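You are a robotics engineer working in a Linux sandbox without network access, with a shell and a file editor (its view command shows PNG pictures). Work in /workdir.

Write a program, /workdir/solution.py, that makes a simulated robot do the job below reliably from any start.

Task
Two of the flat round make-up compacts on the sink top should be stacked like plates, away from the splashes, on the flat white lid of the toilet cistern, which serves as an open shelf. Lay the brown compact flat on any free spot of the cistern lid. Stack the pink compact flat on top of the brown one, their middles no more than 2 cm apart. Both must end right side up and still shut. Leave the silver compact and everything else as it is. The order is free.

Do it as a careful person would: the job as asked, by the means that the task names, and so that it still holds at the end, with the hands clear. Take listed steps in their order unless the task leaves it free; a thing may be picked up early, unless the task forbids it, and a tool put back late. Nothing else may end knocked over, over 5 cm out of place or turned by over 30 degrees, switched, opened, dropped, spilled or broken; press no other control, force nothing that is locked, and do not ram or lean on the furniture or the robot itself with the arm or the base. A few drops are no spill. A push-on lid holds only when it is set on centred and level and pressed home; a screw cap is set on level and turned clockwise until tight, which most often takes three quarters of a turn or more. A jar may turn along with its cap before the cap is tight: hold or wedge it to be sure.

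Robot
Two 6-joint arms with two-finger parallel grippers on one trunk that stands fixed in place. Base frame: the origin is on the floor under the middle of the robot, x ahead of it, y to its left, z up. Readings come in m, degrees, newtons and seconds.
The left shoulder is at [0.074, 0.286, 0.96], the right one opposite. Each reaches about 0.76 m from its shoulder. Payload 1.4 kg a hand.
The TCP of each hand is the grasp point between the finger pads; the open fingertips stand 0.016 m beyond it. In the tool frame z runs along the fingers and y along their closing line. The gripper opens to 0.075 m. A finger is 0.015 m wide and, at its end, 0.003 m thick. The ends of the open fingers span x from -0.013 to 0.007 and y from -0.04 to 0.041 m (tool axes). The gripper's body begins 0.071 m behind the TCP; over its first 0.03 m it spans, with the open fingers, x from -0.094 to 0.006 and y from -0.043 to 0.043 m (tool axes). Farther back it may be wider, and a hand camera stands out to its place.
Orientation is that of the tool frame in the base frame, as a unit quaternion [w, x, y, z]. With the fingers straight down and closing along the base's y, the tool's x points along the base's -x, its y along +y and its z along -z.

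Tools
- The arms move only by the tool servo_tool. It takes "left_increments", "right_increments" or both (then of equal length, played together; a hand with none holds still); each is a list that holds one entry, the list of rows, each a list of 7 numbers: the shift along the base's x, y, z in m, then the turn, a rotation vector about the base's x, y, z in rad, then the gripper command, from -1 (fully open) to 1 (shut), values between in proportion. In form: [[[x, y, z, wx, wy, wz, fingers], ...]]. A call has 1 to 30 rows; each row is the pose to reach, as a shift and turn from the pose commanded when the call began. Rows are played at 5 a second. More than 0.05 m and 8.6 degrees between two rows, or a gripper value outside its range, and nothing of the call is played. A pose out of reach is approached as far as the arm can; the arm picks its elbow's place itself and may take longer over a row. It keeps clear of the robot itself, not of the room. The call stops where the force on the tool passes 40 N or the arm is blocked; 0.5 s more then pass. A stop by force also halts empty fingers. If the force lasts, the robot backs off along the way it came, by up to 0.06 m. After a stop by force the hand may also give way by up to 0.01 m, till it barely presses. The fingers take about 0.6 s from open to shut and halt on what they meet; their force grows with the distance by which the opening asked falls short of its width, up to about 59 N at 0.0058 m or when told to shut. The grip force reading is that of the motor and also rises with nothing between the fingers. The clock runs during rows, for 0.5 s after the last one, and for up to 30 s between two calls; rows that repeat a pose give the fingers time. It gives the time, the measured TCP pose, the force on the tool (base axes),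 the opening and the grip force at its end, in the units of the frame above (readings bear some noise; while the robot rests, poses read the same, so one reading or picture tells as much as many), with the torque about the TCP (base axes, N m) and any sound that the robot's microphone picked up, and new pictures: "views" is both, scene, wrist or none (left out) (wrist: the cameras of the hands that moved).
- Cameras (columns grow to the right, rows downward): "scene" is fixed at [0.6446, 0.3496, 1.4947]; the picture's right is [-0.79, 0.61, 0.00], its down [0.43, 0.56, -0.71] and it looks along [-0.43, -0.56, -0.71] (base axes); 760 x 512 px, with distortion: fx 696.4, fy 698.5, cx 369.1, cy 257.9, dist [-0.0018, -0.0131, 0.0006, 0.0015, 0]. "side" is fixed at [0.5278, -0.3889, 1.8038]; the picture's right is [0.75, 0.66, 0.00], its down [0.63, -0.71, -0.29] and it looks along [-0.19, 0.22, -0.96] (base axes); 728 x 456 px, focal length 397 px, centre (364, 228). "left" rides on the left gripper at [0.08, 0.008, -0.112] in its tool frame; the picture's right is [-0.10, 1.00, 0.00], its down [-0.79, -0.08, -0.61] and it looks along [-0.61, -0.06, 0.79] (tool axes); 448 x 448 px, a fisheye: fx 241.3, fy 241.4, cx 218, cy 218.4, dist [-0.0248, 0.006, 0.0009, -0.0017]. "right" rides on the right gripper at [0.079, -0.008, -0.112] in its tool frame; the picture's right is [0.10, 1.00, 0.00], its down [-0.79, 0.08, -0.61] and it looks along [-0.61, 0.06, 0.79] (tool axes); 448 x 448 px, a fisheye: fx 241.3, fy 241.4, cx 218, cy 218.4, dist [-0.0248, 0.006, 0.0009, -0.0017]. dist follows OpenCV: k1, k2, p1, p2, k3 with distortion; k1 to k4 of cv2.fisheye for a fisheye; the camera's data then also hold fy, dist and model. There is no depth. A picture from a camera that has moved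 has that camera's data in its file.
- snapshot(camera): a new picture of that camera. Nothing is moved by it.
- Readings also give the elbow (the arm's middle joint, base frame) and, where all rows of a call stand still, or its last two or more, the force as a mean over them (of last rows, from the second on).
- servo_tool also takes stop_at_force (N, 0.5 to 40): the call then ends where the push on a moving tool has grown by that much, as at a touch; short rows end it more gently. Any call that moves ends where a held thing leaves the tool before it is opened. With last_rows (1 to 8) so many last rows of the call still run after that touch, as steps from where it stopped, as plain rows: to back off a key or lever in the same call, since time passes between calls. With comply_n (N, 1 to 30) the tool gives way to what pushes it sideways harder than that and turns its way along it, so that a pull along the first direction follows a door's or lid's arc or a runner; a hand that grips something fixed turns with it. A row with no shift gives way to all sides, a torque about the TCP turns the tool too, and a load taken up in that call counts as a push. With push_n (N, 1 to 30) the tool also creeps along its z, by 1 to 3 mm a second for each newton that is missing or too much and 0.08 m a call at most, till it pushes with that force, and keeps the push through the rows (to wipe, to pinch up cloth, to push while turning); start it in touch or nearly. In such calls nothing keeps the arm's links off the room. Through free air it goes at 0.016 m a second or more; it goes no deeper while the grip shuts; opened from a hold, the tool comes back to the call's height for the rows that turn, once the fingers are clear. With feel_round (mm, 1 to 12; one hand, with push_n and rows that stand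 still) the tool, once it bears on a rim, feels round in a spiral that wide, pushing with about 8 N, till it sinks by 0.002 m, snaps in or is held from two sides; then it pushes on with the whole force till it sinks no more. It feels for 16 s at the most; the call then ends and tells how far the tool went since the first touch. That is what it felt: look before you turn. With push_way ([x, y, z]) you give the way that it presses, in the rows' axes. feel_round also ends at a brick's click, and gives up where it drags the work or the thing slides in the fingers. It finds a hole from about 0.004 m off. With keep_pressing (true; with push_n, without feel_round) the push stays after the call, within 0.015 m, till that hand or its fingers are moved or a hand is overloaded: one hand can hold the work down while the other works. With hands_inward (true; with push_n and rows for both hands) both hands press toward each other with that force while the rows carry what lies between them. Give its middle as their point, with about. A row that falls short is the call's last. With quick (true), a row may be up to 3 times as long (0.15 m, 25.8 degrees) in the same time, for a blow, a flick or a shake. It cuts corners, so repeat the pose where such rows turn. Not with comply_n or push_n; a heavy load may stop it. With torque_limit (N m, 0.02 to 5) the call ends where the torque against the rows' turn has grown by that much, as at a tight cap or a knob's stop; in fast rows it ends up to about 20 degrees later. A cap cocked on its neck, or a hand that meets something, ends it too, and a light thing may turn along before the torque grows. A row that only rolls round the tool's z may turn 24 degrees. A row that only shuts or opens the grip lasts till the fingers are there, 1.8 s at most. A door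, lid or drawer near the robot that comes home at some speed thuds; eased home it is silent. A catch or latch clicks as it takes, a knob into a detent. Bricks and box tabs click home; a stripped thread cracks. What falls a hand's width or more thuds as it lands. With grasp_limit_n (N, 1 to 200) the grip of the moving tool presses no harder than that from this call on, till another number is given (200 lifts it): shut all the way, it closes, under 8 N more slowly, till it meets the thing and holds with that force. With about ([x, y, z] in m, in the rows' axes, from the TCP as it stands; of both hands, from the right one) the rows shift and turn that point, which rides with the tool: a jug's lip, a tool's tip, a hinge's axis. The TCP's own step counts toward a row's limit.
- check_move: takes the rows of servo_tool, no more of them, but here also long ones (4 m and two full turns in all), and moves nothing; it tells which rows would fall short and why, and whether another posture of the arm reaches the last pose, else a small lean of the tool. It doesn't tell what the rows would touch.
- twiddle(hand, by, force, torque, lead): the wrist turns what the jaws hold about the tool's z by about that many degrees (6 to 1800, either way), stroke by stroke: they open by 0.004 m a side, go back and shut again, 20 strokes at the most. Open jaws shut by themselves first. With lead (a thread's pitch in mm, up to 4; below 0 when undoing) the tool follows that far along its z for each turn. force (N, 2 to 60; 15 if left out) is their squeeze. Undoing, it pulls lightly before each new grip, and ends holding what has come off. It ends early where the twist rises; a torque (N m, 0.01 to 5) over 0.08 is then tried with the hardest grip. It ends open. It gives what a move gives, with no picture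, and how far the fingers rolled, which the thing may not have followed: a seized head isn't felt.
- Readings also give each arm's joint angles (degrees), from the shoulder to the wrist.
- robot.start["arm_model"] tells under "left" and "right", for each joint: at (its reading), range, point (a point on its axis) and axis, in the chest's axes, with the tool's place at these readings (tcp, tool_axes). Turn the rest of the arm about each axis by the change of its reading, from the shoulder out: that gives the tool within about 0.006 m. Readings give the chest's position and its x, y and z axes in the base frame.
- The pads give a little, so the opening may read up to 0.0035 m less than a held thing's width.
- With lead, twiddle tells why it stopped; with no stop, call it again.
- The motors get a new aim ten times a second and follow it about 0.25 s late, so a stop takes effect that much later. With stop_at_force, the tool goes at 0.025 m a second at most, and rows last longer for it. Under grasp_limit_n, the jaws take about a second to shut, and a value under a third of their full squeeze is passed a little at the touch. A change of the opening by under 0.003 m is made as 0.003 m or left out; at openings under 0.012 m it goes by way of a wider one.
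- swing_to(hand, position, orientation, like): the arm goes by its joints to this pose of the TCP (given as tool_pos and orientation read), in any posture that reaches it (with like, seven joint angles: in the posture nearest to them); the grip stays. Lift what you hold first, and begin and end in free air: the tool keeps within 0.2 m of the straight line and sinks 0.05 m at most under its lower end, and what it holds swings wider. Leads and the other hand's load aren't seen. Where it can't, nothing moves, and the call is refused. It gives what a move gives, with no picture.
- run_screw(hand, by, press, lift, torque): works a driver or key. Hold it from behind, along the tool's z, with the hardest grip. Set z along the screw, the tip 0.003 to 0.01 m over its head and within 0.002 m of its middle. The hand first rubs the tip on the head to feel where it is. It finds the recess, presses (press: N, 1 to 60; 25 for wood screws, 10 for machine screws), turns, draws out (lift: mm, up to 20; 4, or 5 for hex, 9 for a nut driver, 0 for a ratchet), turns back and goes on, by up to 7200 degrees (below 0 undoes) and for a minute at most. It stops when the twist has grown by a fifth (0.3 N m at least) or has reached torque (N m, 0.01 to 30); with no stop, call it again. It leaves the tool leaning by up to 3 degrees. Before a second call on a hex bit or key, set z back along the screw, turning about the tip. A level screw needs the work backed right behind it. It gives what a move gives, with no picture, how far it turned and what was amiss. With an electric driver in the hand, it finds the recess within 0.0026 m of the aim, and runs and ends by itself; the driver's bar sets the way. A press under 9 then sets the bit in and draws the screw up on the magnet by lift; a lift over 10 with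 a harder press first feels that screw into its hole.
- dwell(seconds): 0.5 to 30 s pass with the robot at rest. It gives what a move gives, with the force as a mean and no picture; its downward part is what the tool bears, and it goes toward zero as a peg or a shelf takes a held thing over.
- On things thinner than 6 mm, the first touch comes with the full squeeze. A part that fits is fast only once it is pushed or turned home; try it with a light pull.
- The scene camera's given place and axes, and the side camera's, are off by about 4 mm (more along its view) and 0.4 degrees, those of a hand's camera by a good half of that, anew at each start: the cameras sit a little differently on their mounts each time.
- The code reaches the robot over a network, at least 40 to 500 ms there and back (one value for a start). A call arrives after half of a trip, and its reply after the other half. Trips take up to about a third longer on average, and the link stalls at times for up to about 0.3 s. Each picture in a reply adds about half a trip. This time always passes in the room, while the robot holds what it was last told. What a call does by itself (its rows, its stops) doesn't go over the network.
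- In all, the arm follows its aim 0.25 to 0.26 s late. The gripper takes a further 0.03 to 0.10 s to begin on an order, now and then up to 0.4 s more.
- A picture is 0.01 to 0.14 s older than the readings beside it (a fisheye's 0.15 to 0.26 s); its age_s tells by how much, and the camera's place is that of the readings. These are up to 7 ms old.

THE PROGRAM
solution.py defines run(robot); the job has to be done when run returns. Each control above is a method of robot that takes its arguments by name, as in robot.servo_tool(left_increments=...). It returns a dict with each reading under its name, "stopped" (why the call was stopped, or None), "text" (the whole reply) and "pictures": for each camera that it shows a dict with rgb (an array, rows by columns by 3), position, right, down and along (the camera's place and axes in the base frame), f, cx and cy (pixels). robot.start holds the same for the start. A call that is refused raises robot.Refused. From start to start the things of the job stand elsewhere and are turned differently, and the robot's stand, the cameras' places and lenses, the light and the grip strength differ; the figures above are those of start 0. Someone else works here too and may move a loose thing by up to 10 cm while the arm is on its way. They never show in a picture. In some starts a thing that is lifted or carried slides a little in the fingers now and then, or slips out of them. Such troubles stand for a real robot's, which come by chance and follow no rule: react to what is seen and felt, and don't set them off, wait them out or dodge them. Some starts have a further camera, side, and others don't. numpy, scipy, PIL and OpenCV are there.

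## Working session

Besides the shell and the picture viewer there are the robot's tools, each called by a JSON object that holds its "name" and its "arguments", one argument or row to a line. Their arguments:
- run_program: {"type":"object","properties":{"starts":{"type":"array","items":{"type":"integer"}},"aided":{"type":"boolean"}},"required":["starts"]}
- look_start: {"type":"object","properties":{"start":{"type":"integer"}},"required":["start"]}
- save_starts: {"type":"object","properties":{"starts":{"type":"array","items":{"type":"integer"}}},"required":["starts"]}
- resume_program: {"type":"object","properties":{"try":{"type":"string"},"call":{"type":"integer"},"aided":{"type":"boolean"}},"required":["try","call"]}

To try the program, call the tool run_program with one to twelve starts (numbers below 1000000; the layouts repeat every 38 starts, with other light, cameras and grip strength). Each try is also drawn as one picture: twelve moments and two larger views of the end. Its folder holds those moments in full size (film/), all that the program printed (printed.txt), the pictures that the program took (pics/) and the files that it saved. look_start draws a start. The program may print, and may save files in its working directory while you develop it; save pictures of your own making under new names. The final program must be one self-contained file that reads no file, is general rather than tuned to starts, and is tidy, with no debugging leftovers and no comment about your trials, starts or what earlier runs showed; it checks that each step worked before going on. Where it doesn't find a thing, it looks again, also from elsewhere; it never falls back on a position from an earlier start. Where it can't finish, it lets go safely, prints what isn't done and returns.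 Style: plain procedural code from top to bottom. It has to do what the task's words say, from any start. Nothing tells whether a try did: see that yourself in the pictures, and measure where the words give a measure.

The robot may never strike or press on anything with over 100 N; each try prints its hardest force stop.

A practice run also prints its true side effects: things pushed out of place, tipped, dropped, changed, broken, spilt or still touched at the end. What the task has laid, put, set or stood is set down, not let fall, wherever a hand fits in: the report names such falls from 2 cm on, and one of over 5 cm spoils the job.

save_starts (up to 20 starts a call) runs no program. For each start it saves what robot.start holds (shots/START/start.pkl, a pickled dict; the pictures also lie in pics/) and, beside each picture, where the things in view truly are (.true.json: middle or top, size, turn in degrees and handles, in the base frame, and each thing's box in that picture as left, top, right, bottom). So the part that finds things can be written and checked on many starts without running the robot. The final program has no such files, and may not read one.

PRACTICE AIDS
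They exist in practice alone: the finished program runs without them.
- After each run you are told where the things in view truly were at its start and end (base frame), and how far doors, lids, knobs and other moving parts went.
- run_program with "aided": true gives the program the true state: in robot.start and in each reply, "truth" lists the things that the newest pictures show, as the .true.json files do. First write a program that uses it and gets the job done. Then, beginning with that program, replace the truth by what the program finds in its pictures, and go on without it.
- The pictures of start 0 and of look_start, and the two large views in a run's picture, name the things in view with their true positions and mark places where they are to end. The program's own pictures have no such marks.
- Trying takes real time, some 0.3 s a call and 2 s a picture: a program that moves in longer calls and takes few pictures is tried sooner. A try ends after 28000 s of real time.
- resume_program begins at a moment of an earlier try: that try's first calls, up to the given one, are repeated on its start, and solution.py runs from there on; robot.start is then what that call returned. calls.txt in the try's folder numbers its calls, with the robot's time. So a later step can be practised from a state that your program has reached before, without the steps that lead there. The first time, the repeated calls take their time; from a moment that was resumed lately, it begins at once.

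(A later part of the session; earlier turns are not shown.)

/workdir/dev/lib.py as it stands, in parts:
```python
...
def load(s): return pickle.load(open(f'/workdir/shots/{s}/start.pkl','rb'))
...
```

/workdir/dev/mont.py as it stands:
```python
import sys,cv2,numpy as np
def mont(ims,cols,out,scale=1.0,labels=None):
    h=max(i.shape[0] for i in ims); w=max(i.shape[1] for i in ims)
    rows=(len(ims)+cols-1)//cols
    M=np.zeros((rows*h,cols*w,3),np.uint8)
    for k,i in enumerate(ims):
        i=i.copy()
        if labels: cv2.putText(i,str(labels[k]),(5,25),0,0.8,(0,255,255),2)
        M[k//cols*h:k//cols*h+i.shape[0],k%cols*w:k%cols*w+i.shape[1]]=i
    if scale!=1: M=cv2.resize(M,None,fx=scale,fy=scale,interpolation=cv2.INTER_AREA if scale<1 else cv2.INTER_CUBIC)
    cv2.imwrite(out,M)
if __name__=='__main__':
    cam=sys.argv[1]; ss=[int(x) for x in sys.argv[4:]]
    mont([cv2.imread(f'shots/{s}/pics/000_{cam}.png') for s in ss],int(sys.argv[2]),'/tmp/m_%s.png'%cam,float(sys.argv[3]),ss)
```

{"name": "run_program", "arguments": {
  "starts": [200,201,202,203,204,205,206,207,208,209]
}}

```text
start 200: the program ran to its end; ended at 139 s after 85 calls; force stops 0; side effects: none; picture: runs/016_start200/film.png
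truly, at the start (base frame, m): bronzer compact middle [0.498, 0.018, 0.849], turned 84.0 degrees; cistern lid top [0.474, -0.351, 0.745], turned -94.0 degrees; blush compact middle [0.631, 0.037, 0.849], turned -175.0 degrees; air freshener can button middle [0.453, -0.457, 0.968], slid to -0.0 (shut 0.0, open 0.004); air freshener can middle [0.453, -0.457, 0.853], turned -135.0 degrees; shower curtain middle [0.372, 0.701, 1.049], its own corners [[0.069, 0.702, 0.171], [0.705, 0.687, 0.171], [0.68, 0.727, 1.93], [0.1, 0.767, 1.93]], 3% lying open; wipes canister lid middle [0.432, -0.542, 0.953], turned to -0.0 degrees (shut 0.0, open 120.0); cistern lid middle [0.474, -0.351, 0.725], turned -94.0 degrees; wipes canister middle [0.437, -0.542, 0.846], turned -120.0 degrees; flush lever middle [0.387, -0.185, 0.671], turned to -0.0 degrees (shut 0.0, open 28.0); eye shadow compact lid middle [0.57, 0.586, 0.859], turned to -0.0 degrees (shut 0.0, open 115.0); eye shadow compact middle [0.57, 0.586, 0.849], turned -90.0 degrees; bronzer compact lid middle [0.498, 0.018, 0.859], turned to -0.0 degrees (shut 0.0, open 115.0); toilet lid middle [0.338, -0.353, 0.627], turned to 97.5 degrees (shut 0.0, open 98.0); toilet seat middle [0.319, -0.352, 0.626], turned to 97.0 degrees (shut 0.0, open 97.0); shower liner middle [0.337, 0.824, 1.089], its own corners [[-0.009, 0.834, 0.252], [0.623, 0.87, 0.25], [0.65, 0.827, 1.93], [0.03, 0.783, 1.93]], 4% lying open
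truly, at the end (base frame, m): bronzer compact middle [0.482, -0.224, 0.749], turned 17.0 degrees; cistern lid top [0.474, -0.351, 0.745], turned -94.0 degrees; blush compact middle [0.48, -0.229, 0.767], turned 106.0 degrees; air freshener can button middle [0.453, -0.457, 0.968], slid to -0.0 (shut 0.0, open 0.004); blush compact lid middle [0.481, -0.229, 0.777], turned to -0.0 degrees (shut 0.0, open 115.0); bronzer compact lid middle [0.483, -0.225, 0.759], turned to -0.0 degrees (shut 0.0, open 115.0); air freshener can middle [0.453, -0.457, 0.853], turned -135.0 degrees; wipes canister lid middle [0.432, -0.542, 0.953], turned to -0.0 degrees (shut 0.0, open 120.0); flush lever middle [0.387, -0.185, 0.671], turned to -0.0 degrees (shut 0.0, open 28.0); cistern lid middle [0.474, -0.351, 0.725], turned -94.0 degrees; wipes canister middle [0.437, -0.542, 0.846], turned -120.0 degrees; shower curtain middle [0.372, 0.701, 1.049], its own corners [[0.069, 0.702, 0.171], [0.705, 0.687, 0.171], [0.68, 0.727, 1.93], [0.1, 0.767, 1.93]], 3% lying open; toilet seat middle [0.319, -0.352, 0.626], turned to 97.0 degrees (shut 0.0, open 97.0); toilet lid middle [0.338, -0.353, 0.627], turned to 97.5 degrees (shut 0.0, open 98.0); eye shadow compact lid middle [0.57, 0.586, 0.859], turned to -0.0 degrees (shut 0.0, open 115.0); eye shadow compact middle [0.57, 0.586, 0.849], turned -90.0 degrees
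truly, parts that move: air freshener can button slides from 0 (shut) to 4 (open) mm: -0 at the start, -0 to -0 on the way, -0 at the end; wipes canister lid turns from 0 (shut) to 120 (open) degrees: -0 at the start, -0 to -0 on the way, -0 at the end; flush lever turns from 0 (shut) to 28 (open) degrees: -0 at the start, -0 to -0 on the way, -0 at the end; eye shadow compact lid turns from 0 (shut) to 115 (open) degrees: -0 at the start, -0 to -0 on the way, -0 at the end; bronzer compact lid turns from 0 (shut) to 115 (open) degrees: -0 at the start, -0 to -0 on the way, -0 at the end; toilet lid turns from 0 (shut) to 98 (open) degrees: 97.5 at the start, 97.5 to 97.5 on the way, 97.5 at the end; toilet seat turns from 0 (shut) to 97 (open) degrees: 97 at the start, 97 to 97 on the way, 97 at the end; blush compact lid turns from 0 (shut) to 115 (open) degrees: -0 at the start, -0 to -0 on the way, -0 at the end
Done: the brown compact lies on the cistern lid with the pink one on top.

start 201: the program ran to its end; ended at 107 s after 60 calls; force stops 0; side effects: none; picture: runs/016_start201/film.png
truly, at the start (base frame, m): bronzer compact middle [0.378, 0.005, 0.849], turned 158.0 degrees; cistern lid top [0.374, -0.401, 0.745], turned -94.0 degrees; blush compact middle [0.595, -0.017, 0.849], turned -91.0 degrees; air freshener can button middle [0.353, -0.507, 0.968], slid to -0.0 (shut 0.0, open 0.004); air freshener can middle [0.353, -0.507, 0.853], turned -135.0 degrees; wipes canister lid middle [0.332, -0.592, 0.953], turned to -0.0 degrees (shut 0.0, open 120.0); eye shadow compact lid middle [0.426, 0.51, 0.859], turned to -0.0 degrees (shut 0.0, open 115.0); eye shadow compact middle [0.426, 0.51, 0.849], turned -90.0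 degrees; cistern lid middle [0.374, -0.401, 0.725], turned -94.0 degrees; wipes canister middle [0.337, -0.592, 0.846], turned -120.0 degrees; bronzer compact lid middle [0.378, 0.005, 0.859], turned to -0.0 degrees (shut 0.0, open 115.0); shower curtain middle [0.272, 0.651, 1.049], its own corners [[-0.031, 0.652, 0.171], [0.605, 0.637, 0.171], [0.58, 0.677, 1.93], [0.0, 0.717, 1.93]], 3% lying open; flush lever middle [0.287, -0.235, 0.671], turned to -0.0 degrees (shut 0.0, open 28.0); pop-up stopper middle [0.545, 0.25, 0.734], slid to 0.0 (shut 0.0, open 0.012); toilet lid middle [0.238, -0.403, 0.627], turned to 97.5 degrees (shut 0.0, open 98.0); toilet seat middle [0.219, -0.402, 0.626], turned to 97.0 degrees (shut 0.0, open 97.0)
truly, at the end (base frame, m): bronzer compact middle [0.379, -0.269, 0.749], turned 84.0 degrees; cistern lid top [0.374, -0.401, 0.745], turned -94.0 degrees; blush compact middle [0.379, -0.27, 0.767], turned -149.0 degrees; blush compact lid middle [0.379, -0.269, 0.777], turned to -0.0 degrees (shut 0.0, open 115.0); bronzer compact lid middle [0.38, -0.269, 0.759], turned to -0.0 degrees (shut 0.0, open 115.0); air freshener can button middle [0.353, -0.507, 0.968], slid to -0.0 (shut 0.0, open 0.004); eye shadow compact lid middle [0.426, 0.51, 0.859], turned to -0.0 degrees (shut 0.0, open 115.0); eye shadow compact middle [0.426, 0.51, 0.849], turned -90.0 degrees; air freshener can middle [0.353, -0.507, 0.853], turned -135.0 degrees; shower curtain middle [0.272, 0.651, 1.049], its own corners [[-0.031, 0.652, 0.171], [0.605, 0.637, 0.171], [0.58, 0.677, 1.93], [0.0, 0.717, 1.93]], 3% lying open; cistern lid middle [0.374, -0.401, 0.725], turned -94.0 degrees; flush lever middle [0.287, -0.235, 0.671], turned to -0.0 degrees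 (shut 0.0, open 28.0); wipes canister lid middle [0.332, -0.592, 0.953], turned to -0.0 degrees (shut 0.0, open 120.0); pop-up stopper middle [0.545, 0.25, 0.734], slid to 0.0 (shut 0.0, open 0.012); wipes canister middle [0.337, -0.592, 0.846], turned -120.0 degrees
truly, parts that move: air freshener can button slides from 0 (shut) to 4 (open) mm: -0 at the start, -0 to -0 on the way, -0 at the end; wipes canister lid turns from 0 (shut) to 120 (open) degrees: -0 at the start, -0 to -0 on the way, -0 at the end; eye shadow compact lid turns from 0 (shut) to 115 (open) degrees: -0 at the start, -0 to -0 on the way, -0 at the end; bronzer compact lid turns from 0 (shut) to 115 (open) degrees: -0 at the start, -0 to -0 on the way, -0 at the end; flush lever turns from 0 (shut) to 28 (open) degrees: -0 at the start, -0 to -0 on the way, -0 at the end; pop-up stopper slides from 0 (shut) to 12 (open) mm: 0 at the start, 0 to 0 on the way, 0 at the end; toilet lid turns from 0 (shut) to 98 (open) degrees: 97.5 at the start, 97.5 to 97.5 on the way, 97.5 at the end; toilet seat turns from 0 (shut) to 97 (open) degrees: 97 at the start, 97 to 97 on the way, 97 at the end
Done: the brown compact lies on the cistern lid with the pink one on top.

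start 202: the program ran to its end; ended at 97 s after 57 calls; force stops 0; side effects: none; picture: runs/016_start202/film.png
truly, at the start (base frame, m): bronzer compact middle [0.446, -0.005, 0.849], turned -52.0 degrees; cistern lid top [0.424, -0.401, 0.745], turned -94.0 degrees; blush compact middle [0.555, -0.029, 0.849], turned -100.0 degrees; air freshener can button middle [0.403, -0.507, 0.968], slid to -0.0 (shut 0.0, open 0.004); air freshener can middle [0.403, -0.507, 0.853], turned -135.0 degrees; eye shadow compact lid middle [0.52, 0.481, 0.859], turned to -0.0 degrees (shut 0.0, open 115.0); eye shadow compact middle [0.52, 0.481, 0.849], turned -90.0 degrees; wipes canister lid middle [0.382, -0.592, 0.953], turned to -0.0 degrees (shut 0.0, open 120.0); cistern lid middle [0.424, -0.401, 0.725], turned -94.0 degrees; flush lever middle [0.337, -0.235, 0.671], turned to -0.0 degrees (shut 0.0, open 28.0); bronzer compact lid middle [0.446, -0.005, 0.859], turned to -0.0 degrees (shut 0.0, open 115.0); shower curtain middle [0.322, 0.651, 1.049], its own corners [[0.019, 0.652, 0.171], [0.655, 0.637, 0.171], [0.63, 0.677, 1.93], [0.05, 0.717, 1.93]], 3% lying open; wipes canister middle [0.387, -0.592, 0.846], turned -120.0 degrees; blush compact lid middle [0.555, -0.029, 0.859], turned to -0.0 degrees (shut 0.0, open 115.0); pop-up stopper middle [0.595, 0.25, 0.734], slid to 0.0 (shut 0.0, open 0.012); toilet lid middle [0.288, -0.403, 0.627], turned to 97.5 degrees (shut 0.0, open 98.0)
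truly, at the end (base frame, m): bronzer compact middle [0.444, -0.266, 0.749], turned -119.0 degrees; cistern lid top [0.424, -0.401, 0.745], turned -94.0 degrees; blush compact middle [0.441, -0.272, 0.767], turned -157.0 degrees; blush compact lid middle [0.441, -0.271, 0.777], turned to -0.0 degrees (shut 0.0, open 115.0); air freshener can button middle [0.403, -0.507, 0.968], slid to -0.0 (shut 0.0, open 0.004); bronzer compact lid middle [0.444, -0.266, 0.759], turned to -0.0 degrees (shut 0.0, open 115.0); eye shadow compact lid middle [0.52, 0.481, 0.859], turned to -0.0 degrees (shut 0.0, open 115.0); air freshener can middle [0.403, -0.507, 0.853], turned -135.0 degrees; eye shadow compact middle [0.52, 0.481, 0.849], turned -90.0 degrees; shower curtain middle [0.322, 0.651, 1.049], its own corners [[0.019, 0.652, 0.171], [0.655, 0.637, 0.171], [0.63, 0.677, 1.93], [0.05, 0.717, 1.93]], 3% lying open; flush lever middle [0.337, -0.235, 0.671], turned to -0.0 degrees (shut 0.0, open 28.0); cistern lid middle [0.424, -0.401, 0.725], turned -94.0 degrees; wipes canister lid middle [0.382, -0.592, 0.953], turned to -0.0 degrees (shut 0.0, open 120.0); wipes canister middle [0.387, -0.592, 0.846], turned -120.0 degrees; pop-up stopper middle [0.595, 0.25, 0.734], slid to 0.0 (shut 0.0, open 0.012)
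truly, parts that move: air freshener can button slides from 0 (shut) to 4 (open) mm: -0 at the start, -0 to -0 on the way, -0 at the end; eye shadow compact lid turns from 0 (shut) to 115 (open) degrees: -0 at the start, -0 to -0 on the way, -0 at the end; wipes canister lid turns from 0 (shut) to 120 (open) degrees: -0 at the start, -0 to -0 on the way, -0 at the end; flush lever turns from 0 (shut) to 28 (open) degrees: -0 at the start, -0 to -0 on the way, -0 at the end; bronzer compact lid turns from 0 (shut) to 115 (open) degrees: -0 at the start, -0 to -0 on the way, -0 at the end; blush compact lid turns from 0 (shut) to 115 (open) degrees: -0 at the start, -0 to -0 on the way, -0 at the end; pop-up stopper slides from 0 (shut) to 12 (open) mm: 0 at the start, 0 to 0 on the way, 0 at the end; toilet lid turns from 0 (shut) to 98 (open) degrees: 97.5 at the start, 97.5 to 97.5 on the way, 97.5 at the end
Done: the brown compact lies on the cistern lid with the pink one on top.

start 203: the program ran to its end; ended at 143 s after 86 calls; force stops 0; side effects: none; picture: runs/016_start203/film.png
truly, at the start (base frame, m): bronzer compact middle [0.411, 0.004, 0.849], turned 170.0 degrees; cistern lid top [0.424, -0.401, 0.745], turned -94.0 degrees; blush compact middle [0.584, 0.006, 0.849], turned -150.0 degrees; air freshener can button middle [0.403, -0.507, 0.968], slid to -0.0 (shut 0.0, open 0.004); bronzer compact lid middle [0.411, 0.004, 0.859], turned to -0.0 degrees (shut 0.0, open 115.0); eye shadow compact lid middle [0.496, 0.51, 0.859], turned to -0.0 degrees (shut 0.0, open 115.0); eye shadow compact middle [0.496, 0.51, 0.849], turned -90.0 degrees; air freshener can middle [0.403, -0.507, 0.853], turned -135.0 degrees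; flush lever middle [0.337, -0.235, 0.671], turned to -0.0 degrees (shut 0.0, open 28.0); cistern lid middle [0.424, -0.401, 0.725], turned -94.0 degrees; shower curtain middle [0.322, 0.651, 1.049], its own corners [[0.019, 0.652, 0.171], [0.655, 0.637, 0.171], [0.63, 0.677, 1.93], [0.05, 0.717, 1.93]], 3% lying open; wipes canister lid middle [0.382, -0.592, 0.953], turned to -0.0 degrees (shut 0.0, open 120.0); blush compact lid middle [0.584, 0.006, 0.859], turned to -0.0 degrees (shut 0.0, open 115.0); wipes canister middle [0.387, -0.592, 0.846], turned -120.0 degrees; pop-up stopper middle [0.595, 0.25, 0.734], slid to 0.0 (shut 0.0, open 0.012); toilet lid middle [0.288, -0.403, 0.627], turned to 97.5 degrees (shut 0.0, open 98.0)
truly, at the end (base frame, m): bronzer compact middle [0.446, -0.273, 0.749], turned 104.0 degrees; cistern lid top [0.424, -0.401, 0.745], turned -94.0 degrees; blush compact middle [0.449, -0.274, 0.767], turned -163.0 degrees; blush compact lid middle [0.449, -0.274, 0.776], turned to -0.0 degrees (shut 0.0, open 115.0); air freshener can button middle [0.403, -0.507, 0.968], slid to -0.0 (shut 0.0, open 0.004); bronzer compact lid middle [0.446, -0.273, 0.759], turned to -0.0 degrees (shut 0.0, open 115.0); eye shadow compact lid middle [0.496, 0.51, 0.859], turned to -0.0 degrees (shut 0.0, open 115.0); air freshener can middle [0.403, -0.507, 0.853], turned -135.0 degrees; shower curtain middle [0.322, 0.651, 1.049], its own corners [[0.019, 0.652, 0.171], [0.655, 0.637, 0.171], [0.63, 0.677, 1.93], [0.05, 0.717, 1.93]], 3% lying open; eye shadow compact middle [0.496, 0.51, 0.849], turned -90.0 degrees; flush lever middle [0.337, -0.235, 0.671], turned to -0.0 degrees (shut 0.0, open 28.0); cistern lid middle [0.424, -0.401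, 0.725], turned -94.0 degrees; wipes canister lid middle [0.382, -0.592, 0.953], turned to -0.0 degrees (shut 0.0, open 120.0); wipes canister middle [0.387, -0.592, 0.846], turned -120.0 degrees; pop-up stopper middle [0.595, 0.25, 0.734], slid to 0.0 (shut 0.0, open 0.012)
truly, parts that move: air freshener can button slides from 0 (shut) to 4 (open) mm: -0 at the start, -0 to -0 on the way, -0 at the end; bronzer compact lid turns from 0 (shut) to 115 (open) degrees: -0 at the start, -0 to -0 on the way, -0 at the end; eye shadow compact lid turns from 0 (shut) to 115 (open) degrees: -0 at the start, -0 to -0 on the way, -0 at the end; flush lever turns from 0 (shut) to 28 (open) degrees: -0 at the start, -0 to -0 on the way, -0 at the end; wipes canister lid turns from 0 (shut) to 120 (open) degrees: -0 at the start, -0 to -0 on the way, -0 at the end; blush compact lid turns from 0 (shut) to 115 (open) degrees: -0 at the start, -0 to -0 on the way, -0 at the end; pop-up stopper slides from 0 (shut) to 12 (open) mm: 0 at the start, 0 to 0 on the way, 0 at the end; toilet lid turns from 0 (shut) to 98 (open) degrees: 97.5 at the start, 97.5 to 97.5 on the way, 97.5 at the end
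Trouble: the right arm stopped: stopped in row 5 (right hand): the held thing left the tool; the commanded pose is now the measured one.
Done: the brown compact lies on the cistern lid with the pink one on top.

start 204: the program ran to its end; ended at 83 s after 55 calls; force stops 0; side effects: compact4 on the floor; compact4 was dropped, not set down; compact4 doesn't lie flat; bronzer compact was let fall 85 cm into its place; picture: runs/016_start204/film.png
truly, at the start (base frame, m): bronzer compact middle [0.443, -0.083, 0.849], turned 40.0 degrees; cistern lid top [0.424, -0.451, 0.745], turned -94.0 degrees; blush compact middle [0.608, -0.039, 0.849], turned 2.0 degrees; air freshener can button middle [0.403, -0.557, 0.968], slid to -0.0 (shut 0.0, open 0.004); eye shadow compact lid middle [0.52, 0.43, 0.859], turned to -0.0 degrees (shut 0.0, open 115.0); eye shadow compact middle [0.52, 0.43, 0.849], turned -90.0 degrees; bronzer compact lid middle [0.443, -0.083, 0.859], turned to -0.0 degrees (shut 0.0, open 115.0); shower curtain middle [0.322, 0.601, 1.049], its own corners [[0.019, 0.602, 0.171], [0.655, 0.587, 0.171], [0.63, 0.627, 1.93], [0.05, 0.667, 1.93]], 3% lying open; air freshener can middle [0.403, -0.557, 0.853], turned -135.0 degrees; flush lever middle [0.337, -0.285, 0.671], turned to -0.0 degrees (shut 0.0, open 28.0); cistern lid middle [0.424, -0.451, 0.725], turned -94.0 degrees; wipes canister lid middle [0.382, -0.642, 0.953], turned to -0.0 degrees (shut 0.0, open 120.0); wipes canister middle [0.387, -0.642, 0.846], turned -120.0 degrees; toilet lid middle [0.288, -0.453, 0.627], turned to 97.5 degrees (shut 0.0, open 98.0); pop-up stopper middle [0.595, 0.2, 0.734], slid to 0.0 (shut 0.0, open 0.012); toilet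 seat middle [0.269, -0.452, 0.626], turned to 97.0 degrees (shut 0.0, open 97.0)
truly, at the end (base frame, m): bronzer compact middle [0.452, -0.216, 0.035], turned 146.0 degrees; cistern lid top [0.424, -0.451, 0.745], turned -94.0 degrees; blush compact middle [0.608, -0.039, 0.849], turned 2.0 degrees; shower curtain middle [0.322, 0.601, 1.049], its own corners [[0.019, 0.602, 0.171], [0.655, 0.587, 0.171], [0.63, 0.627, 1.93], [0.05, 0.667, 1.93]], 3% lying open; air freshener can button middle [0.403, -0.557, 0.968], slid to -0.0 (shut 0.0, open 0.004); eye shadow compact lid middle [0.52, 0.43, 0.859], turned to -0.0 degrees (shut 0.0, open 115.0); eye shadow compact middle [0.52, 0.43, 0.849], turned -90.0 degrees; air freshener can middle [0.403, -0.557, 0.853], turned -135.0 degrees; flush lever middle [0.337, -0.285, 0.671], turned to -0.0 degrees (shut 0.0, open 28.0); cistern lid middle [0.424, -0.451, 0.725], turned -94.0 degrees; wipes canister lid middle [0.382, -0.642, 0.953], turned to -0.0 degrees (shut 0.0, open 120.0); blush compact lid middle [0.608, -0.04, 0.859], turned to -0.0 degrees (shut 0.0, open 115.0); wipes canister middle [0.387, -0.642, 0.846], turned -120.0 degrees; shower liner middle [0.287, 0.724, 1.089], its own corners [[-0.059, 0.734, 0.252], [0.573, 0.77, 0.25], [0.6, 0.727, 1.93], [-0.02, 0.683, 1.93]], 4% lying open
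truly, parts that move: air freshener can button slides from 0 (shut) to 4 (open) mm: -0 at the start, -0 to -0 on the way, -0 at the end; eye shadow compact lid turns from 0 (shut) to 115 (open) degrees: -0 at the start, -0 to -0 on the way, -0 at the end; bronzer compact lid turns from 0 (shut) to 115 (open) degrees: -0 at the start, -0 to -0 on the way, 0 at the end; flush lever turns from 0 (shut) to 28 (open) degrees: -0 at the start, -0 to -0 on the way, -0 at the end; wipes canister lid turns from 0 (shut) to 120 (open) degrees: -0 at the start, -0 to -0 on the way, -0 at the end; toilet lid turns from 0 (shut) to 98 (open) degrees: 97.5 at the start, 97.5 to 97.5 on the way, 97.5 at the end; pop-up stopper slides from 0 (shut) to 12 (open) mm: 0 at the start, 0 to 0 on the way, 0 at the end; toilet seat turns from 0 (shut) to 97 (open) degrees: 97 at the start, 97 to 97 on the way, 97 at the end
Trouble: the right arm stopped: stopped in row 6 (right hand): the held thing left the tool; the commanded pose is now the measured one.
Trouble: the brown compact wasn't found.
Trouble: the brown compact wasn't found.
Not done: the brown compact isn't seen laid on the cistern lid, and the pink one isn't stacked on it.

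start 205: the program ran to its end; ended at 107 s after 54 calls; force stops 0; side effects: none; picture: runs/016_start205/film.png
truly, at the start (base frame, m): bronzer compact middle [0.404, -0.027, 0.849], turned -157.0 degrees; cistern lid top [0.374, -0.401, 0.745], turned -94.0 degrees; blush compact middle [0.571, -0.01, 0.849], turned -136.0 degrees; air freshener can button middle [0.353, -0.507, 0.968], slid to -0.0 (shut 0.0, open 0.004); air freshener can middle [0.353, -0.507, 0.853], turned -135.0 degrees; wipes canister lid middle [0.332, -0.592, 0.953], turned to -0.0 degrees (shut 0.0, open 120.0); eye shadow compact lid middle [0.47, 0.534, 0.859], turned to -0.0 degrees (shut 0.0, open 115.0); cistern lid middle [0.374, -0.401, 0.725], turned -94.0 degrees; eye shadow compact middle [0.47, 0.534, 0.849], turned -90.0 degrees; bronzer compact lid middle [0.404, -0.027, 0.859], turned to -0.0 degrees (shut 0.0, open 115.0); flush lever middle [0.287, -0.235, 0.671], turned to -0.0 degrees (shut 0.0, open 28.0); wipes canister middle [0.338, -0.592, 0.846], turned -120.0 degrees; shower curtain middle [0.272, 0.652, 1.049], its own corners [[-0.031, 0.652, 0.171], [0.605, 0.637, 0.171], [0.58, 0.677, 1.93], [0.0, 0.717, 1.93]], 3% lying open; pop-up stopper middle [0.545, 0.25, 0.734], slid to 0.0 (shut 0.0, open 0.012); toilet lid middle [0.238, -0.403, 0.627], turned to 97.5 degrees (shut 0.0, open 98.0); toilet seat middle [0.219, -0.402, 0.626], turned to 97.0 degrees (shut 0.0, open 97.0)
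truly, at the end (base frame, m): bronzer compact middle [0.382, -0.275, 0.749], turned -167.0 degrees; cistern lid top [0.374, -0.401, 0.745], turned -94.0 degrees; blush compact middle [0.383, -0.278, 0.767], turned -162.0 degrees; blush compact lid middle [0.383, -0.277, 0.777], turned to -0.0 degrees (shut 0.0, open 115.0); bronzer compact lid middle [0.382, -0.275, 0.759], turned to -0.0 degrees (shut 0.0, open 115.0); air freshener can button middle [0.353, -0.507, 0.968], slid to -0.0 (shut 0.0, open 0.004); air freshener can middle [0.353, -0.507, 0.853], turned -135.0 degrees; eye shadow compact lid middle [0.47, 0.534, 0.859], turned to -0.0 degrees (shut 0.0, open 115.0); shower curtain middle [0.272, 0.652, 1.049], its own corners [[-0.031, 0.652, 0.171], [0.605, 0.637, 0.171], [0.58, 0.677, 1.93], [0.0, 0.717, 1.93]], 3% lying open; eye shadow compact middle [0.47, 0.534, 0.849], turned -90.0 degrees; cistern lid middle [0.374, -0.401, 0.725], turned -94.0 degrees; flush lever middle [0.287, -0.235, 0.671], turned to -0.0 degrees (shut 0.0, open 28.0); wipes canister lid middle [0.332, -0.592, 0.953], turned to -0.0 degrees (shut 0.0, open 120.0); pop-up stopper middle [0.545, 0.25, 0.734], slid to 0.0 (shut 0.0, open 0.012); wipes canister middle [0.338, -0.592, 0.846], turned -120.0 degrees
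truly, parts that move: air freshener can button slides from 0 (shut) to 4 (open) mm: -0 at the start, -0 to -0 on the way, -0 at the end; wipes canister lid turns from 0 (shut) to 120 (open) degrees: -0 at the start, -0 to -0 on the way, -0 at the end; eye shadow compact lid turns from 0 (shut) to 115 (open) degrees: -0 at the start, -0 to -0 on the way, -0 at the end; bronzer compact lid turns from 0 (shut) to 115 (open) degrees: -0 at the start, -0 to -0 on the way, -0 at the end; flush lever turns from 0 (shut) to 28 (open) degrees: -0 at the start, -0 to -0 on the way, -0 at the end; pop-up stopper slides from 0 (shut) to 12 (open) mm: 0 at the start, 0 to 0 on the way, 0 at the end; toilet lid turns from 0 (shut) to 98 (open) degrees: 97.5 at the start, 97.5 to 97.5 on the way, 97.5 at the end; toilet seat turns from 0 (shut) to 97 (open) degrees: 97 at the start, 97 to 97 on the way, 97 at the end
Done: the brown compact lies on the cistern lid with the pink one on top.

start 206: the program ran to its end; ended at 111 s after 61 calls; force stops 0; side effects: none; picture: runs/016_start206/film.png
truly, at the start (base frame, m): bronzer compact middle [0.417, -0.017, 0.849], turned 38.0 degrees; cistern lid top [0.424, -0.401, 0.745], turned -94.0 degrees; blush compact middle [0.643, -0.008, 0.849], turned 123.0 degrees; bronzer compact lid middle [0.417, -0.017, 0.859], turned to -0.0 degrees (shut 0.0, open 115.0); air freshener can button middle [0.403, -0.507, 0.968], slid to -0.0 (shut 0.0, open 0.004); air freshener can middle [0.403, -0.507, 0.853], turned -135.0 degrees; wipes canister lid middle [0.382, -0.592, 0.953], turned to -0.0 degrees (shut 0.0, open 120.0); cistern lid middle [0.424, -0.401, 0.725], turned -94.0 degrees; flush lever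 middle [0.337, -0.235, 0.671], turned to -0.0 degrees (shut 0.0, open 28.0); wipes canister middle [0.387, -0.592, 0.846], turned -120.0 degrees; toilet lid middle [0.288, -0.403, 0.627], turned to 97.5 degrees (shut 0.0, open 98.0); toilet seat middle [0.269, -0.402, 0.626], turned to 97.0 degrees (shut 0.0, open 97.0); blush compact lid middle [0.643, -0.008, 0.859], turned to -0.0 degrees (shut 0.0, open 115.0)
truly, at the end (base frame, m): bronzer compact middle [0.422, -0.265, 0.75], turned 15.0 degrees; cistern lid top [0.424, -0.401, 0.745], turned -94.0 degrees; blush compact middle [0.424, -0.267, 0.768], turned 68.0 degrees; blush compact lid middle [0.425, -0.267, 0.777], turned to -0.0 degrees (shut 0.0, open 115.0); bronzer compact lid middle [0.423, -0.266, 0.759], turned to -0.0 degrees (shut 0.0, open 115.0); air freshener can button middle [0.403, -0.507, 0.968], slid to -0.0 (shut 0.0, open 0.004); eye shadow compact lid middle [0.46, 0.51, 0.859], turned to -0.0 degrees (shut 0.0, open 115.0); eye shadow compact middle [0.46, 0.51, 0.849], turned -90.0 degrees; air freshener can middle [0.403, -0.507, 0.853], turned -135.0 degrees; flush lever middle [0.337, -0.235, 0.671], turned to -0.0 degrees (shut 0.0, open 28.0); shower curtain middle [0.322, 0.651, 1.049], its own corners [[0.019, 0.652, 0.171], [0.655, 0.637, 0.171], [0.63, 0.677, 1.93], [0.05, 0.717, 1.93]], 3% lying open; cistern lid middle [0.424, -0.401, 0.725], turned -94.0 degrees; wipes canister lid middle [0.382, -0.592, 0.953], turned to -0.0 degrees (shut 0.0, open 120.0); wipes canister middle [0.387, -0.592, 0.846], turned -120.0 degrees; pop-up stopper middle [0.595, 0.25, 0.734], slid to 0.0 (shut 0.0, open 0.012)
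truly, parts that move: bronzer compact lid turns from 0 (shut) to 115 (open) degrees: -0 at the start, -0 to -0 on the way, -0 at the end; air freshener can button slides from 0 (shut) to 4 (open) mm: -0 at the start, -0 to -0 on the way, -0 at the end; wipes canister lid turns from 0 (shut) to 120 (open) degrees: -0 at the start, -0 to -0 on the way, -0 at the end; flush lever turns from 0 (shut) to 28 (open) degrees: -0 at the start, -0 to -0 on the way, -0 at the end; toilet lid turns from 0 (shut) to 98 (open) degrees: 97.5 at the start, 97.5 to 97.5 on the way, 97.5 at the end; toilet seat turns from 0 (shut) to 97 (open) degrees: 97 at the start, 97 to 97 on the way, 97 at the end; blush compact lid turns from 0 (shut) to 115 (open) degrees: -0 at the start, -0 to -0 on the way, -0 at the end; eye shadow compact lid turns from 0 (shut) to 115 (open) degrees: -0 at the start, -0 to -0 on the way, -0 at the end
Done: the brown compact lies on the cistern lid with the pink one on top.

start 207: the program ran to its end; ended at 98 s after 56 calls; force stops 0; side effects: none; picture: runs/016_start207/film.png
truly, at the start (base frame, m): bronzer compact middle [0.429, -0.06, 0.849], turned 125.0 degrees; cistern lid top [0.424, -0.451, 0.745], turned -94.0 degrees; blush compact middle [0.578, -0.046, 0.849], turned -94.0 degrees; bronzer compact lid middle [0.429, -0.06, 0.859], turned to -0.0 degrees (shut 0.0, open 115.0); air freshener can button middle [0.403, -0.557, 0.968], slid to -0.0 (shut 0.0, open 0.004); air freshener can middle [0.403, -0.557, 0.853], turned -135.0 degrees; blush compact lid middle [0.578, -0.046, 0.859], turned to -0.0 degrees (shut 0.0, open 115.0); flush lever middle [0.337, -0.285, 0.671], turned to -0.0 degrees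 (shut 0.0, open 28.0); wipes canister lid middle [0.382, -0.642, 0.953], turned to -0.0 degrees (shut 0.0, open 120.0); cistern lid middle [0.424, -0.451, 0.725], turned -94.0 degrees; wipes canister middle [0.387, -0.642, 0.846], turned -120.0 degrees; toilet lid middle [0.288, -0.453, 0.627], turned to 97.5 degrees (shut 0.0, open 98.0); toilet seat middle [0.269, -0.452, 0.626], turned to 97.0 degrees (shut 0.0, open 97.0); pop-up stopper middle [0.595, 0.2, 0.734], slid to 0.0 (shut 0.0, open 0.012)
truly, at the end (base frame, m): bronzer compact middle [0.436, -0.324, 0.749], turned 62.0 degrees; cistern lid top [0.424, -0.451, 0.745], turned -94.0 degrees; blush compact middle [0.436, -0.326, 0.767], turned -147.0 degrees; blush compact lid middle [0.436, -0.326, 0.777], turned to -0.0 degrees (shut 0.0, open 115.0); eye shadow compact lid middle [0.471, 0.46, 0.859], turned to -0.0 degrees (shut 0.0, open 115.0); bronzer compact lid middle [0.436, -0.324, 0.759], turned to -0.0 degrees (shut 0.0, open 115.0); eye shadow compact middle [0.471, 0.46, 0.849], turned -90.0 degrees; shower curtain middle [0.322, 0.601, 1.049], its own corners [[0.019, 0.602, 0.171], [0.655, 0.587, 0.171], [0.63, 0.627, 1.93], [0.05, 0.667, 1.93]], 3% lying open; air freshener can button middle [0.403, -0.557, 0.968], slid to -0.0 (shut 0.0, open 0.004); flush lever middle [0.337, -0.285, 0.671], turned to -0.0 degrees (shut 0.0, open 28.0); air freshener can middle [0.403, -0.557, 0.853], turned -135.0 degrees; cistern lid middle [0.424, -0.451, 0.725], turned -94.0 degrees; wipes canister lid middle [0.382, -0.642, 0.953], turned to -0.0 degrees (shut 0.0, open 120.0); pop-up stopper middle [0.595, 0.2, 0.734], slid to 0.0 (shut 0.0, open 0.012)
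truly, parts that move: bronzer compact lid turns from 0 (shut) to 115 (open) degrees: -0 at the start, -0 to -0 on the way, -0 at the end; air freshener can button slides from 0 (shut) to 4 (open) mm: -0 at the start, -0 to -0 on the way, -0 at the end; blush compact lid turns from 0 (shut) to 115 (open) degrees: -0 at the start, -0 to -0 on the way, -0 at the end; flush lever turns from 0 (shut) to 28 (open) degrees: -0 at the start, -0 to -0 on the way, -0 at the end; wipes canister lid turns from 0 (shut) to 120 (open) degrees: -0 at the start, -0 to -0 on the way, -0 at the end; toilet lid turns from 0 (shut) to 98 (open) degrees: 97.5 at the start, 97.5 to 97.5 on the way, 97.5 at the end; toilet seat turns from 0 (shut) to 97 (open) degrees: 97 at the start, 97 to 97 on the way, 97 at the end; pop-up stopper slides from 0 (shut) to 12 (open) mm: 0 at the start, 0 to 0 on the way, 0 at the end
Done: the brown compact lies on the cistern lid with the pink one on top.

start 208: the program ran to its end; ended at 179 s after 107 calls; force stops 0; side effects: none; picture: runs/016_start208/film.png
truly, at the start (base frame, m): bronzer compact middle [0.459, -0.021, 0.849], turned 65.0 degrees; cistern lid top [0.424, -0.401, 0.745], turned -94.0 degrees; blush compact middle [0.661, -0.002, 0.849], turned -73.0 degrees; shower curtain middle [0.322, 0.651, 1.049], its own corners [[0.019, 0.652, 0.171], [0.655, 0.637, 0.171], [0.63, 0.677, 1.93], [0.05, 0.717, 1.93]], 3% lying open; bronzer compact lid middle [0.459, -0.021, 0.859], turned to -0.0 degrees (shut 0.0, open 115.0); eye shadow compact lid middle [0.56, 0.51, 0.859], turned to -0.0 degrees (shut 0.0, open 115.0); eye shadow compact middle [0.56, 0.51, 0.849], turned -90.0 degrees; flush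 lever middle [0.337, -0.235, 0.671], turned to -0.0 degrees (shut 0.0, open 28.0); air freshener can button middle [0.403, -0.507, 0.968], slid to -0.0 (shut 0.0, open 0.004); air freshener can middle [0.403, -0.507, 0.853], turned -135.0 degrees; shower liner middle [0.287, 0.774, 1.089], its own corners [[-0.059, 0.784, 0.252], [0.573, 0.82, 0.25], [0.6, 0.777, 1.93], [-0.02, 0.733, 1.93]], 4% lying open; cistern lid middle [0.424, -0.401, 0.725], turned -94.0 degrees; wipes canister lid middle [0.382, -0.592, 0.953], turned to -0.0 degrees (shut 0.0, open 120.0); pop-up stopper middle [0.595, 0.25, 0.734], slid to 0.0 (shut 0.0, open 0.012); toilet lid middle [0.288, -0.403, 0.627], turned to 97.5 degrees (shut 0.0, open 98.0); toilet seat middle [0.269, -0.402, 0.626], turned to 97.0 degrees (shut 0.0, open 97.0)
truly, at the end (base frame, m): bronzer compact middle [0.424, -0.285, 0.75], turned 18.0 degrees; cistern lid top [0.424, -0.401, 0.745], turned -94.0 degrees; blush compact middle [0.426, -0.286, 0.768], turned -164.0 degrees; blush compact lid middle [0.426, -0.286, 0.777], turned to -0.0 degrees (shut 0.0, open 115.0); bronzer compact lid middle [0.424, -0.285, 0.759], turned to -0.0 degrees (shut 0.0, open 115.0); air freshener can button middle [0.403, -0.507, 0.968], slid to -0.0 (shut 0.0, open 0.004); air freshener can middle [0.403, -0.507, 0.853], turned -135.0 degrees; shower curtain middle [0.322, 0.651, 1.049], its own corners [[0.019, 0.652, 0.171], [0.655, 0.637, 0.171], [0.63, 0.677, 1.93], [0.05, 0.717, 1.93]], 3% lying open; flush lever middle [0.337, -0.235, 0.671], turned to -0.0 degrees (shut 0.0, open 28.0); cistern lid middle [0.424, -0.401, 0.725], turned -94.0 degrees; wipes canister lid middle [0.382, -0.592, 0.953], turned to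 -0.0 degrees (shut 0.0, open 120.0); eye shadow compact lid middle [0.56, 0.51, 0.859], turned to -0.0 degrees (shut 0.0, open 115.0); eye shadow compact middle [0.56, 0.51, 0.849], turned -90.0 degrees; wipes canister middle [0.387, -0.592, 0.846], turned -120.0 degrees; pop-up stopper middle [0.595, 0.25, 0.734], slid to 0.0 (shut 0.0, open 0.012)
truly, parts that move: bronzer compact lid turns from 0 (shut) to 115 (open) degrees: -0 at the start, -0 to -0 on the way, -0 at the end; eye shadow compact lid turns from 0 (shut) to 115 (open) degrees: -0 at the start, -0 to -0 on the way, -0 at the end; flush lever turns from 0 (shut) to 28 (open) degrees: -0 at the start, -0 to -0 on the way, -0 at the end; air freshener can button slides from 0 (shut) to 4 (open) mm: -0 at the start, -0 to -0 on the way, -0 at the end; wipes canister lid turns from 0 (shut) to 120 (open) degrees: -0 at the start, -0 to -0 on the way, -0 at the end; pop-up stopper slides from 0 (shut) to 12 (open) mm: 0 at the start, 0 to 0 on the way, 0 at the end; toilet lid turns from 0 (shut) to 98 (open) degrees: 97.5 at the start, 97.5 to 97.5 on the way, 97.5 at the end; toilet seat turns from 0 (shut) to 97 (open) degrees: 97 at the start, 97 to 97 on the way, 97 at the end
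Trouble: the right arm stopped: stopped in row 13 (right hand): the held thing left the tool; the commanded pose is now the measured one.
Trouble: the right arm stopped: stopped in row 8 (right hand): the held thing left the tool; the commanded pose is now the measured one.
Done: the brown compact lies on the cistern lid with the pink one on top.

start 209: the program ran to its end; ended at 190 s after 109 calls; force stops 0; side effects: none; picture: runs/016_start209/film.png
truly, at the start (base frame, m): bronzer compact middle [0.416, -0.034, 0.849], turned -87.0 degrees; cistern lid top [0.374, -0.401, 0.745], turned -94.0 degrees; blush compact middle [0.506, 0.014, 0.849], turned 175.0 degrees; air freshener can button middle [0.353, -0.507, 0.968], slid to -0.0 (shut 0.0, open 0.004); shower curtain middle [0.272, 0.652, 1.049], its own corners [[-0.031, 0.652, 0.171], [0.605, 0.637, 0.171], [0.58, 0.677, 1.93], [0.0, 0.717, 1.93]], 3% lying open; eye shadow compact lid middle [0.47, 0.539, 0.859], turned to -0.0 degrees (shut 0.0, open 115.0); eye shadow compact middle [0.47, 0.539, 0.849], turned -90.0 degrees; air freshener can middle [0.353, -0.507, 0.853], turned -135.0 degrees; wipes canister lid middle [0.332, -0.592, 0.953], turned to -0.0 degrees (shut 0.0, open 120.0); bronzer compact lid middle [0.416, -0.034, 0.859], turned to -0.0 degrees (shut 0.0, open 115.0); cistern lid middle [0.374, -0.401, 0.725], turned -94.0 degrees; flush lever middle [0.287, -0.235, 0.671], turned to -0.0 degrees (shut 0.0, open 28.0); wipes canister middle [0.338, -0.592, 0.846], turned -120.0 degrees; pop-up stopper middle [0.545, 0.25, 0.734], slid to 0.0 (shut 0.0, open 0.012); toilet lid middle [0.238, -0.403, 0.627], turned to 97.5 degrees (shut 0.0, open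 98.0); blush compact lid middle [0.506, 0.014, 0.859], turned to -0.0 degrees (shut 0.0, open 115.0)
truly, at the end (base frame, m): bronzer compact middle [0.386, -0.277, 0.749], turned -153.0 degrees; cistern lid top [0.374, -0.401, 0.745], turned -94.0 degrees; blush compact middle [0.388, -0.28, 0.767], turned 106.0 degrees; blush compact lid middle [0.389, -0.28, 0.777], turned to -0.0 degrees (shut 0.0, open 115.0); air freshener can button middle [0.353, -0.507, 0.968], slid to -0.0 (shut 0.0, open 0.004); bronzer compact lid middle [0.386, -0.277, 0.759], turned to -0.0 degrees (shut 0.0, open 115.0); air freshener can middle [0.353, -0.507, 0.853], turned -135.0 degrees; shower curtain middle [0.272, 0.652, 1.049], its own corners [[-0.031, 0.652, 0.171], [0.605, 0.637, 0.171], [0.58, 0.677, 1.93], [0.0, 0.717, 1.93]], 3% lying open; eye shadow compact lid middle [0.47, 0.539, 0.859], turned to -0.0 degrees (shut 0.0, open 115.0); eye shadow compact middle [0.47, 0.539, 0.849], turned -90.0 degrees; cistern lid middle [0.374, -0.401, 0.725], turned -94.0 degrees; flush lever middle [0.287, -0.235, 0.671], turned to -0.0 degrees (shut 0.0, open 28.0); wipes canister lid middle [0.332, -0.592, 0.953], turned to -0.0 degrees (shut 0.0, open 120.0); pop-up stopper middle [0.545, 0.25, 0.734], slid to 0.0 (shut 0.0, open 0.012); wipes canister middle [0.338, -0.592, 0.846], turned -120.0 degrees
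truly, parts that move: air freshener can button slides from 0 (shut) to 4 (open) mm: -0 at the start, -0 to -0 on the way, -0 at the end; eye shadow compact lid turns from 0 (shut) to 115 (open) degrees: -0 at the start, -0 to -0 on the way, -0 at the end; wipes canister lid turns from 0 (shut) to 120 (open) degrees: -0 at the start, -0 to -0 on the way, -0 at the end; bronzer compact lid turns from 0 (shut) to 115 (open) degrees: -0 at the start, -0 to -0 on the way, -0 at the end; flush lever turns from 0 (shut) to 28 (open) degrees: -0 at the start, -0 to -0 on the way, -0 at the end; pop-up stopper slides from 0 (shut) to 12 (open) mm: 0 at the start, 0 to 0 on the way, 0 at the end; toilet lid turns from 0 (shut) to 98 (open) degrees: 97.5 at the start, 97.5 to 97.5 on the way, 97.5 at the end; blush compact lid turns from 0 (shut) to 115 (open) degrees: -0 at the start, -0 to -0 on the way, -0 at the end
Trouble: the brown compact doesn't show lying in front of the hand.
Done: the brown compact lies on the cistern lid with the pink one on top.
```

```bash
cd /workdir; cut -c1-200 runs/016_start204/calls.txt | sed -n '1,30p'; ls runs/016_start204/pics | head -30; ls runs/016_start209/pics | head -40 | tr '\n' ' '; cut -c1-120 runs/016_start209/calls.txt | head -22
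```

```text
1 2.4 s servo_tool
2 3.7 s servo_tool
3 6.4 s servo_tool
4 7.6 s servo_tool
5 8.5 s servo_tool
6 10.3 s servo_tool
7 11.2 s servo_tool
8 12.8 s servo_tool
9 15.1 s servo_tool
10 17.6 s servo_tool
11 18.9 s servo_tool
12 19.8 s servo_tool
13 21.6 s servo_tool
14 22.9 s servo_tool
15 23.8 s servo_tool
16 25.6 s servo_tool
17 26.4 s servo_tool
18 28.2 s servo_tool
19 29.1 s servo_tool
20 30.7 s servo_tool
21 31.9 s servo_tool
22 33.2 s servo_tool
23 34.1 s servo_tool
24 36.6 s servo_tool
25 38.5 s servo_tool
26 39.4 s servo_tool
27 41.4 s servo_tool
28 42.2 s servo_tool
29 44.6 s servo_tool
30 45.5 s servo_tool
000_left.json
000_left.png
000_right.json
000_right.png
000_scene.json
000_scene.png
000_side.json
000_side.png
006_right.json
006_right.png
008_right.json
008_right.png
015_right.json
015_right.png
018_right.json
018_right.png
021_right.json
021_right.png
023_right.json
023_right.png
028_right.json
028_right.png
032_right.json
032_right.png
034_right.json
034_right.png
043_right.json
043_right.png
043_scene.json
043_scene.png
000_left.json 000_left.png 000_right.json 000_right.png 000_scene.json 000_scene.png 000_side.json 000_side.png 006_right.json 006_right.png 008_right.json 008_right.png 011_right.json 011_right.png 014_right.json 014_right.png 017_right.json 017_right.png 021_right.json 021_right.png 025_right.json 025_right.png 033_right.json 033_right.png 039_right.json 039_right.png 042_right.json 042_right.png 045_right.json 045_right.png 050_right.json 050_right.png 056_right.json 056_right.png 056_scene.json 056_scene.png 059_right.json 059_right.png 062_right.json 062_right.png 1 2.7 s servo_tool
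2 3.9 s servo_tool
3 7.1 s servo_tool
4 8.4 s servo_tool
5 9.4 s servo_tool
6 11.7 s servo_tool
7 12.6 s servo_tool
8 14.7 s servo_tool
9 15.7 s servo_tool
10 17.8 s servo_tool
11 18.7 s servo_tool
12 20.4 s servo_tool
13 21.8 s servo_tool
14 22.8 s servo_tool
15 25.4 s servo_tool
16 27.4 s servo_tool
17 28.3 s servo_tool
18 29.9 s servo_tool
19 31.3 s servo_tool
20 32.2 s servo_tool
21 34.4 s servo_tool
22 36.4 s servo_tool
```

View /workdir/runs/016_start204/film.png

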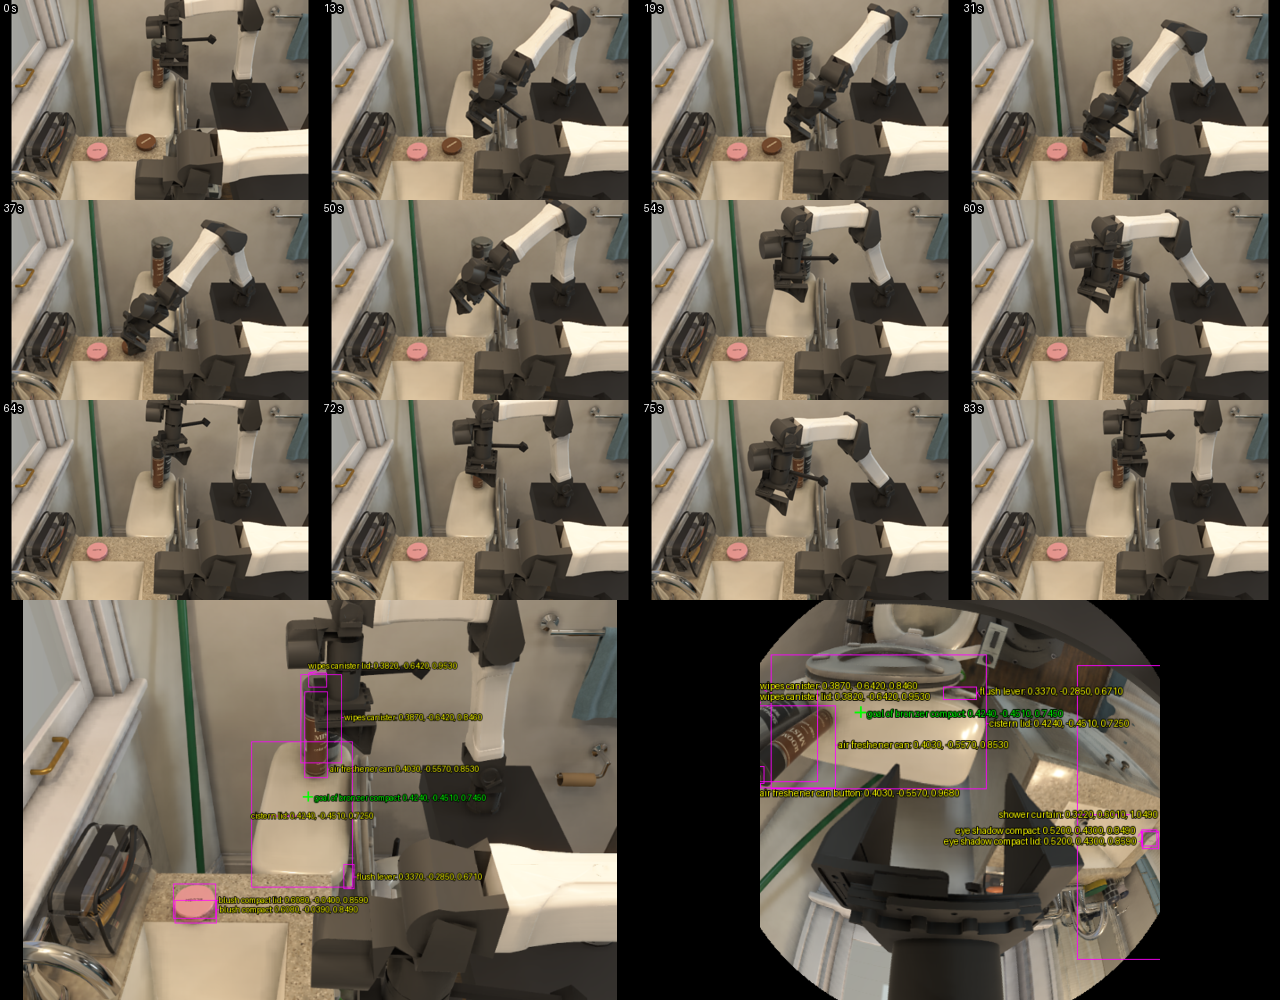

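```bash
cd /workdir && python3 - <<'E'
import sys,glob,cv2,json,numpy as np
sys.path.insert(0,'dev')
from mont import mont
fs=sorted(glob.glob('runs/016_start209/pics/*_right.png'))[4:16]
ims=[np.ascontiguousarray(cv2.resize(cv2.imread(f)[40:320,80:360],None,fx=1.1,fy=1.1)[::-1,::-1]) for f in fs]
mont(ims,4,'/tmp/m.png',1,[f[-13:-10]+' '+str(np.round(json.load(open(f[:-3]+'json'))['position'],2)) for f in fs])
print(open(fs[0][:-3]+'json').read()[:700])
E
```

```text
{"position": [0.3009, -0.1118, 0.8896], "right": [-0.624, 0.7781, -0.0708], "down": [0.0302, 0.1146, 0.993], "along": [0.7808, 0.6175, -0.095], "f": 241.3, "cx": 218.0, "cy": 218.4, "fy": 241.4, "dist": [-0.0248, 0.006, 0.0009, -0.0017], "model": "fisheye", "age_s": 0.238}
```

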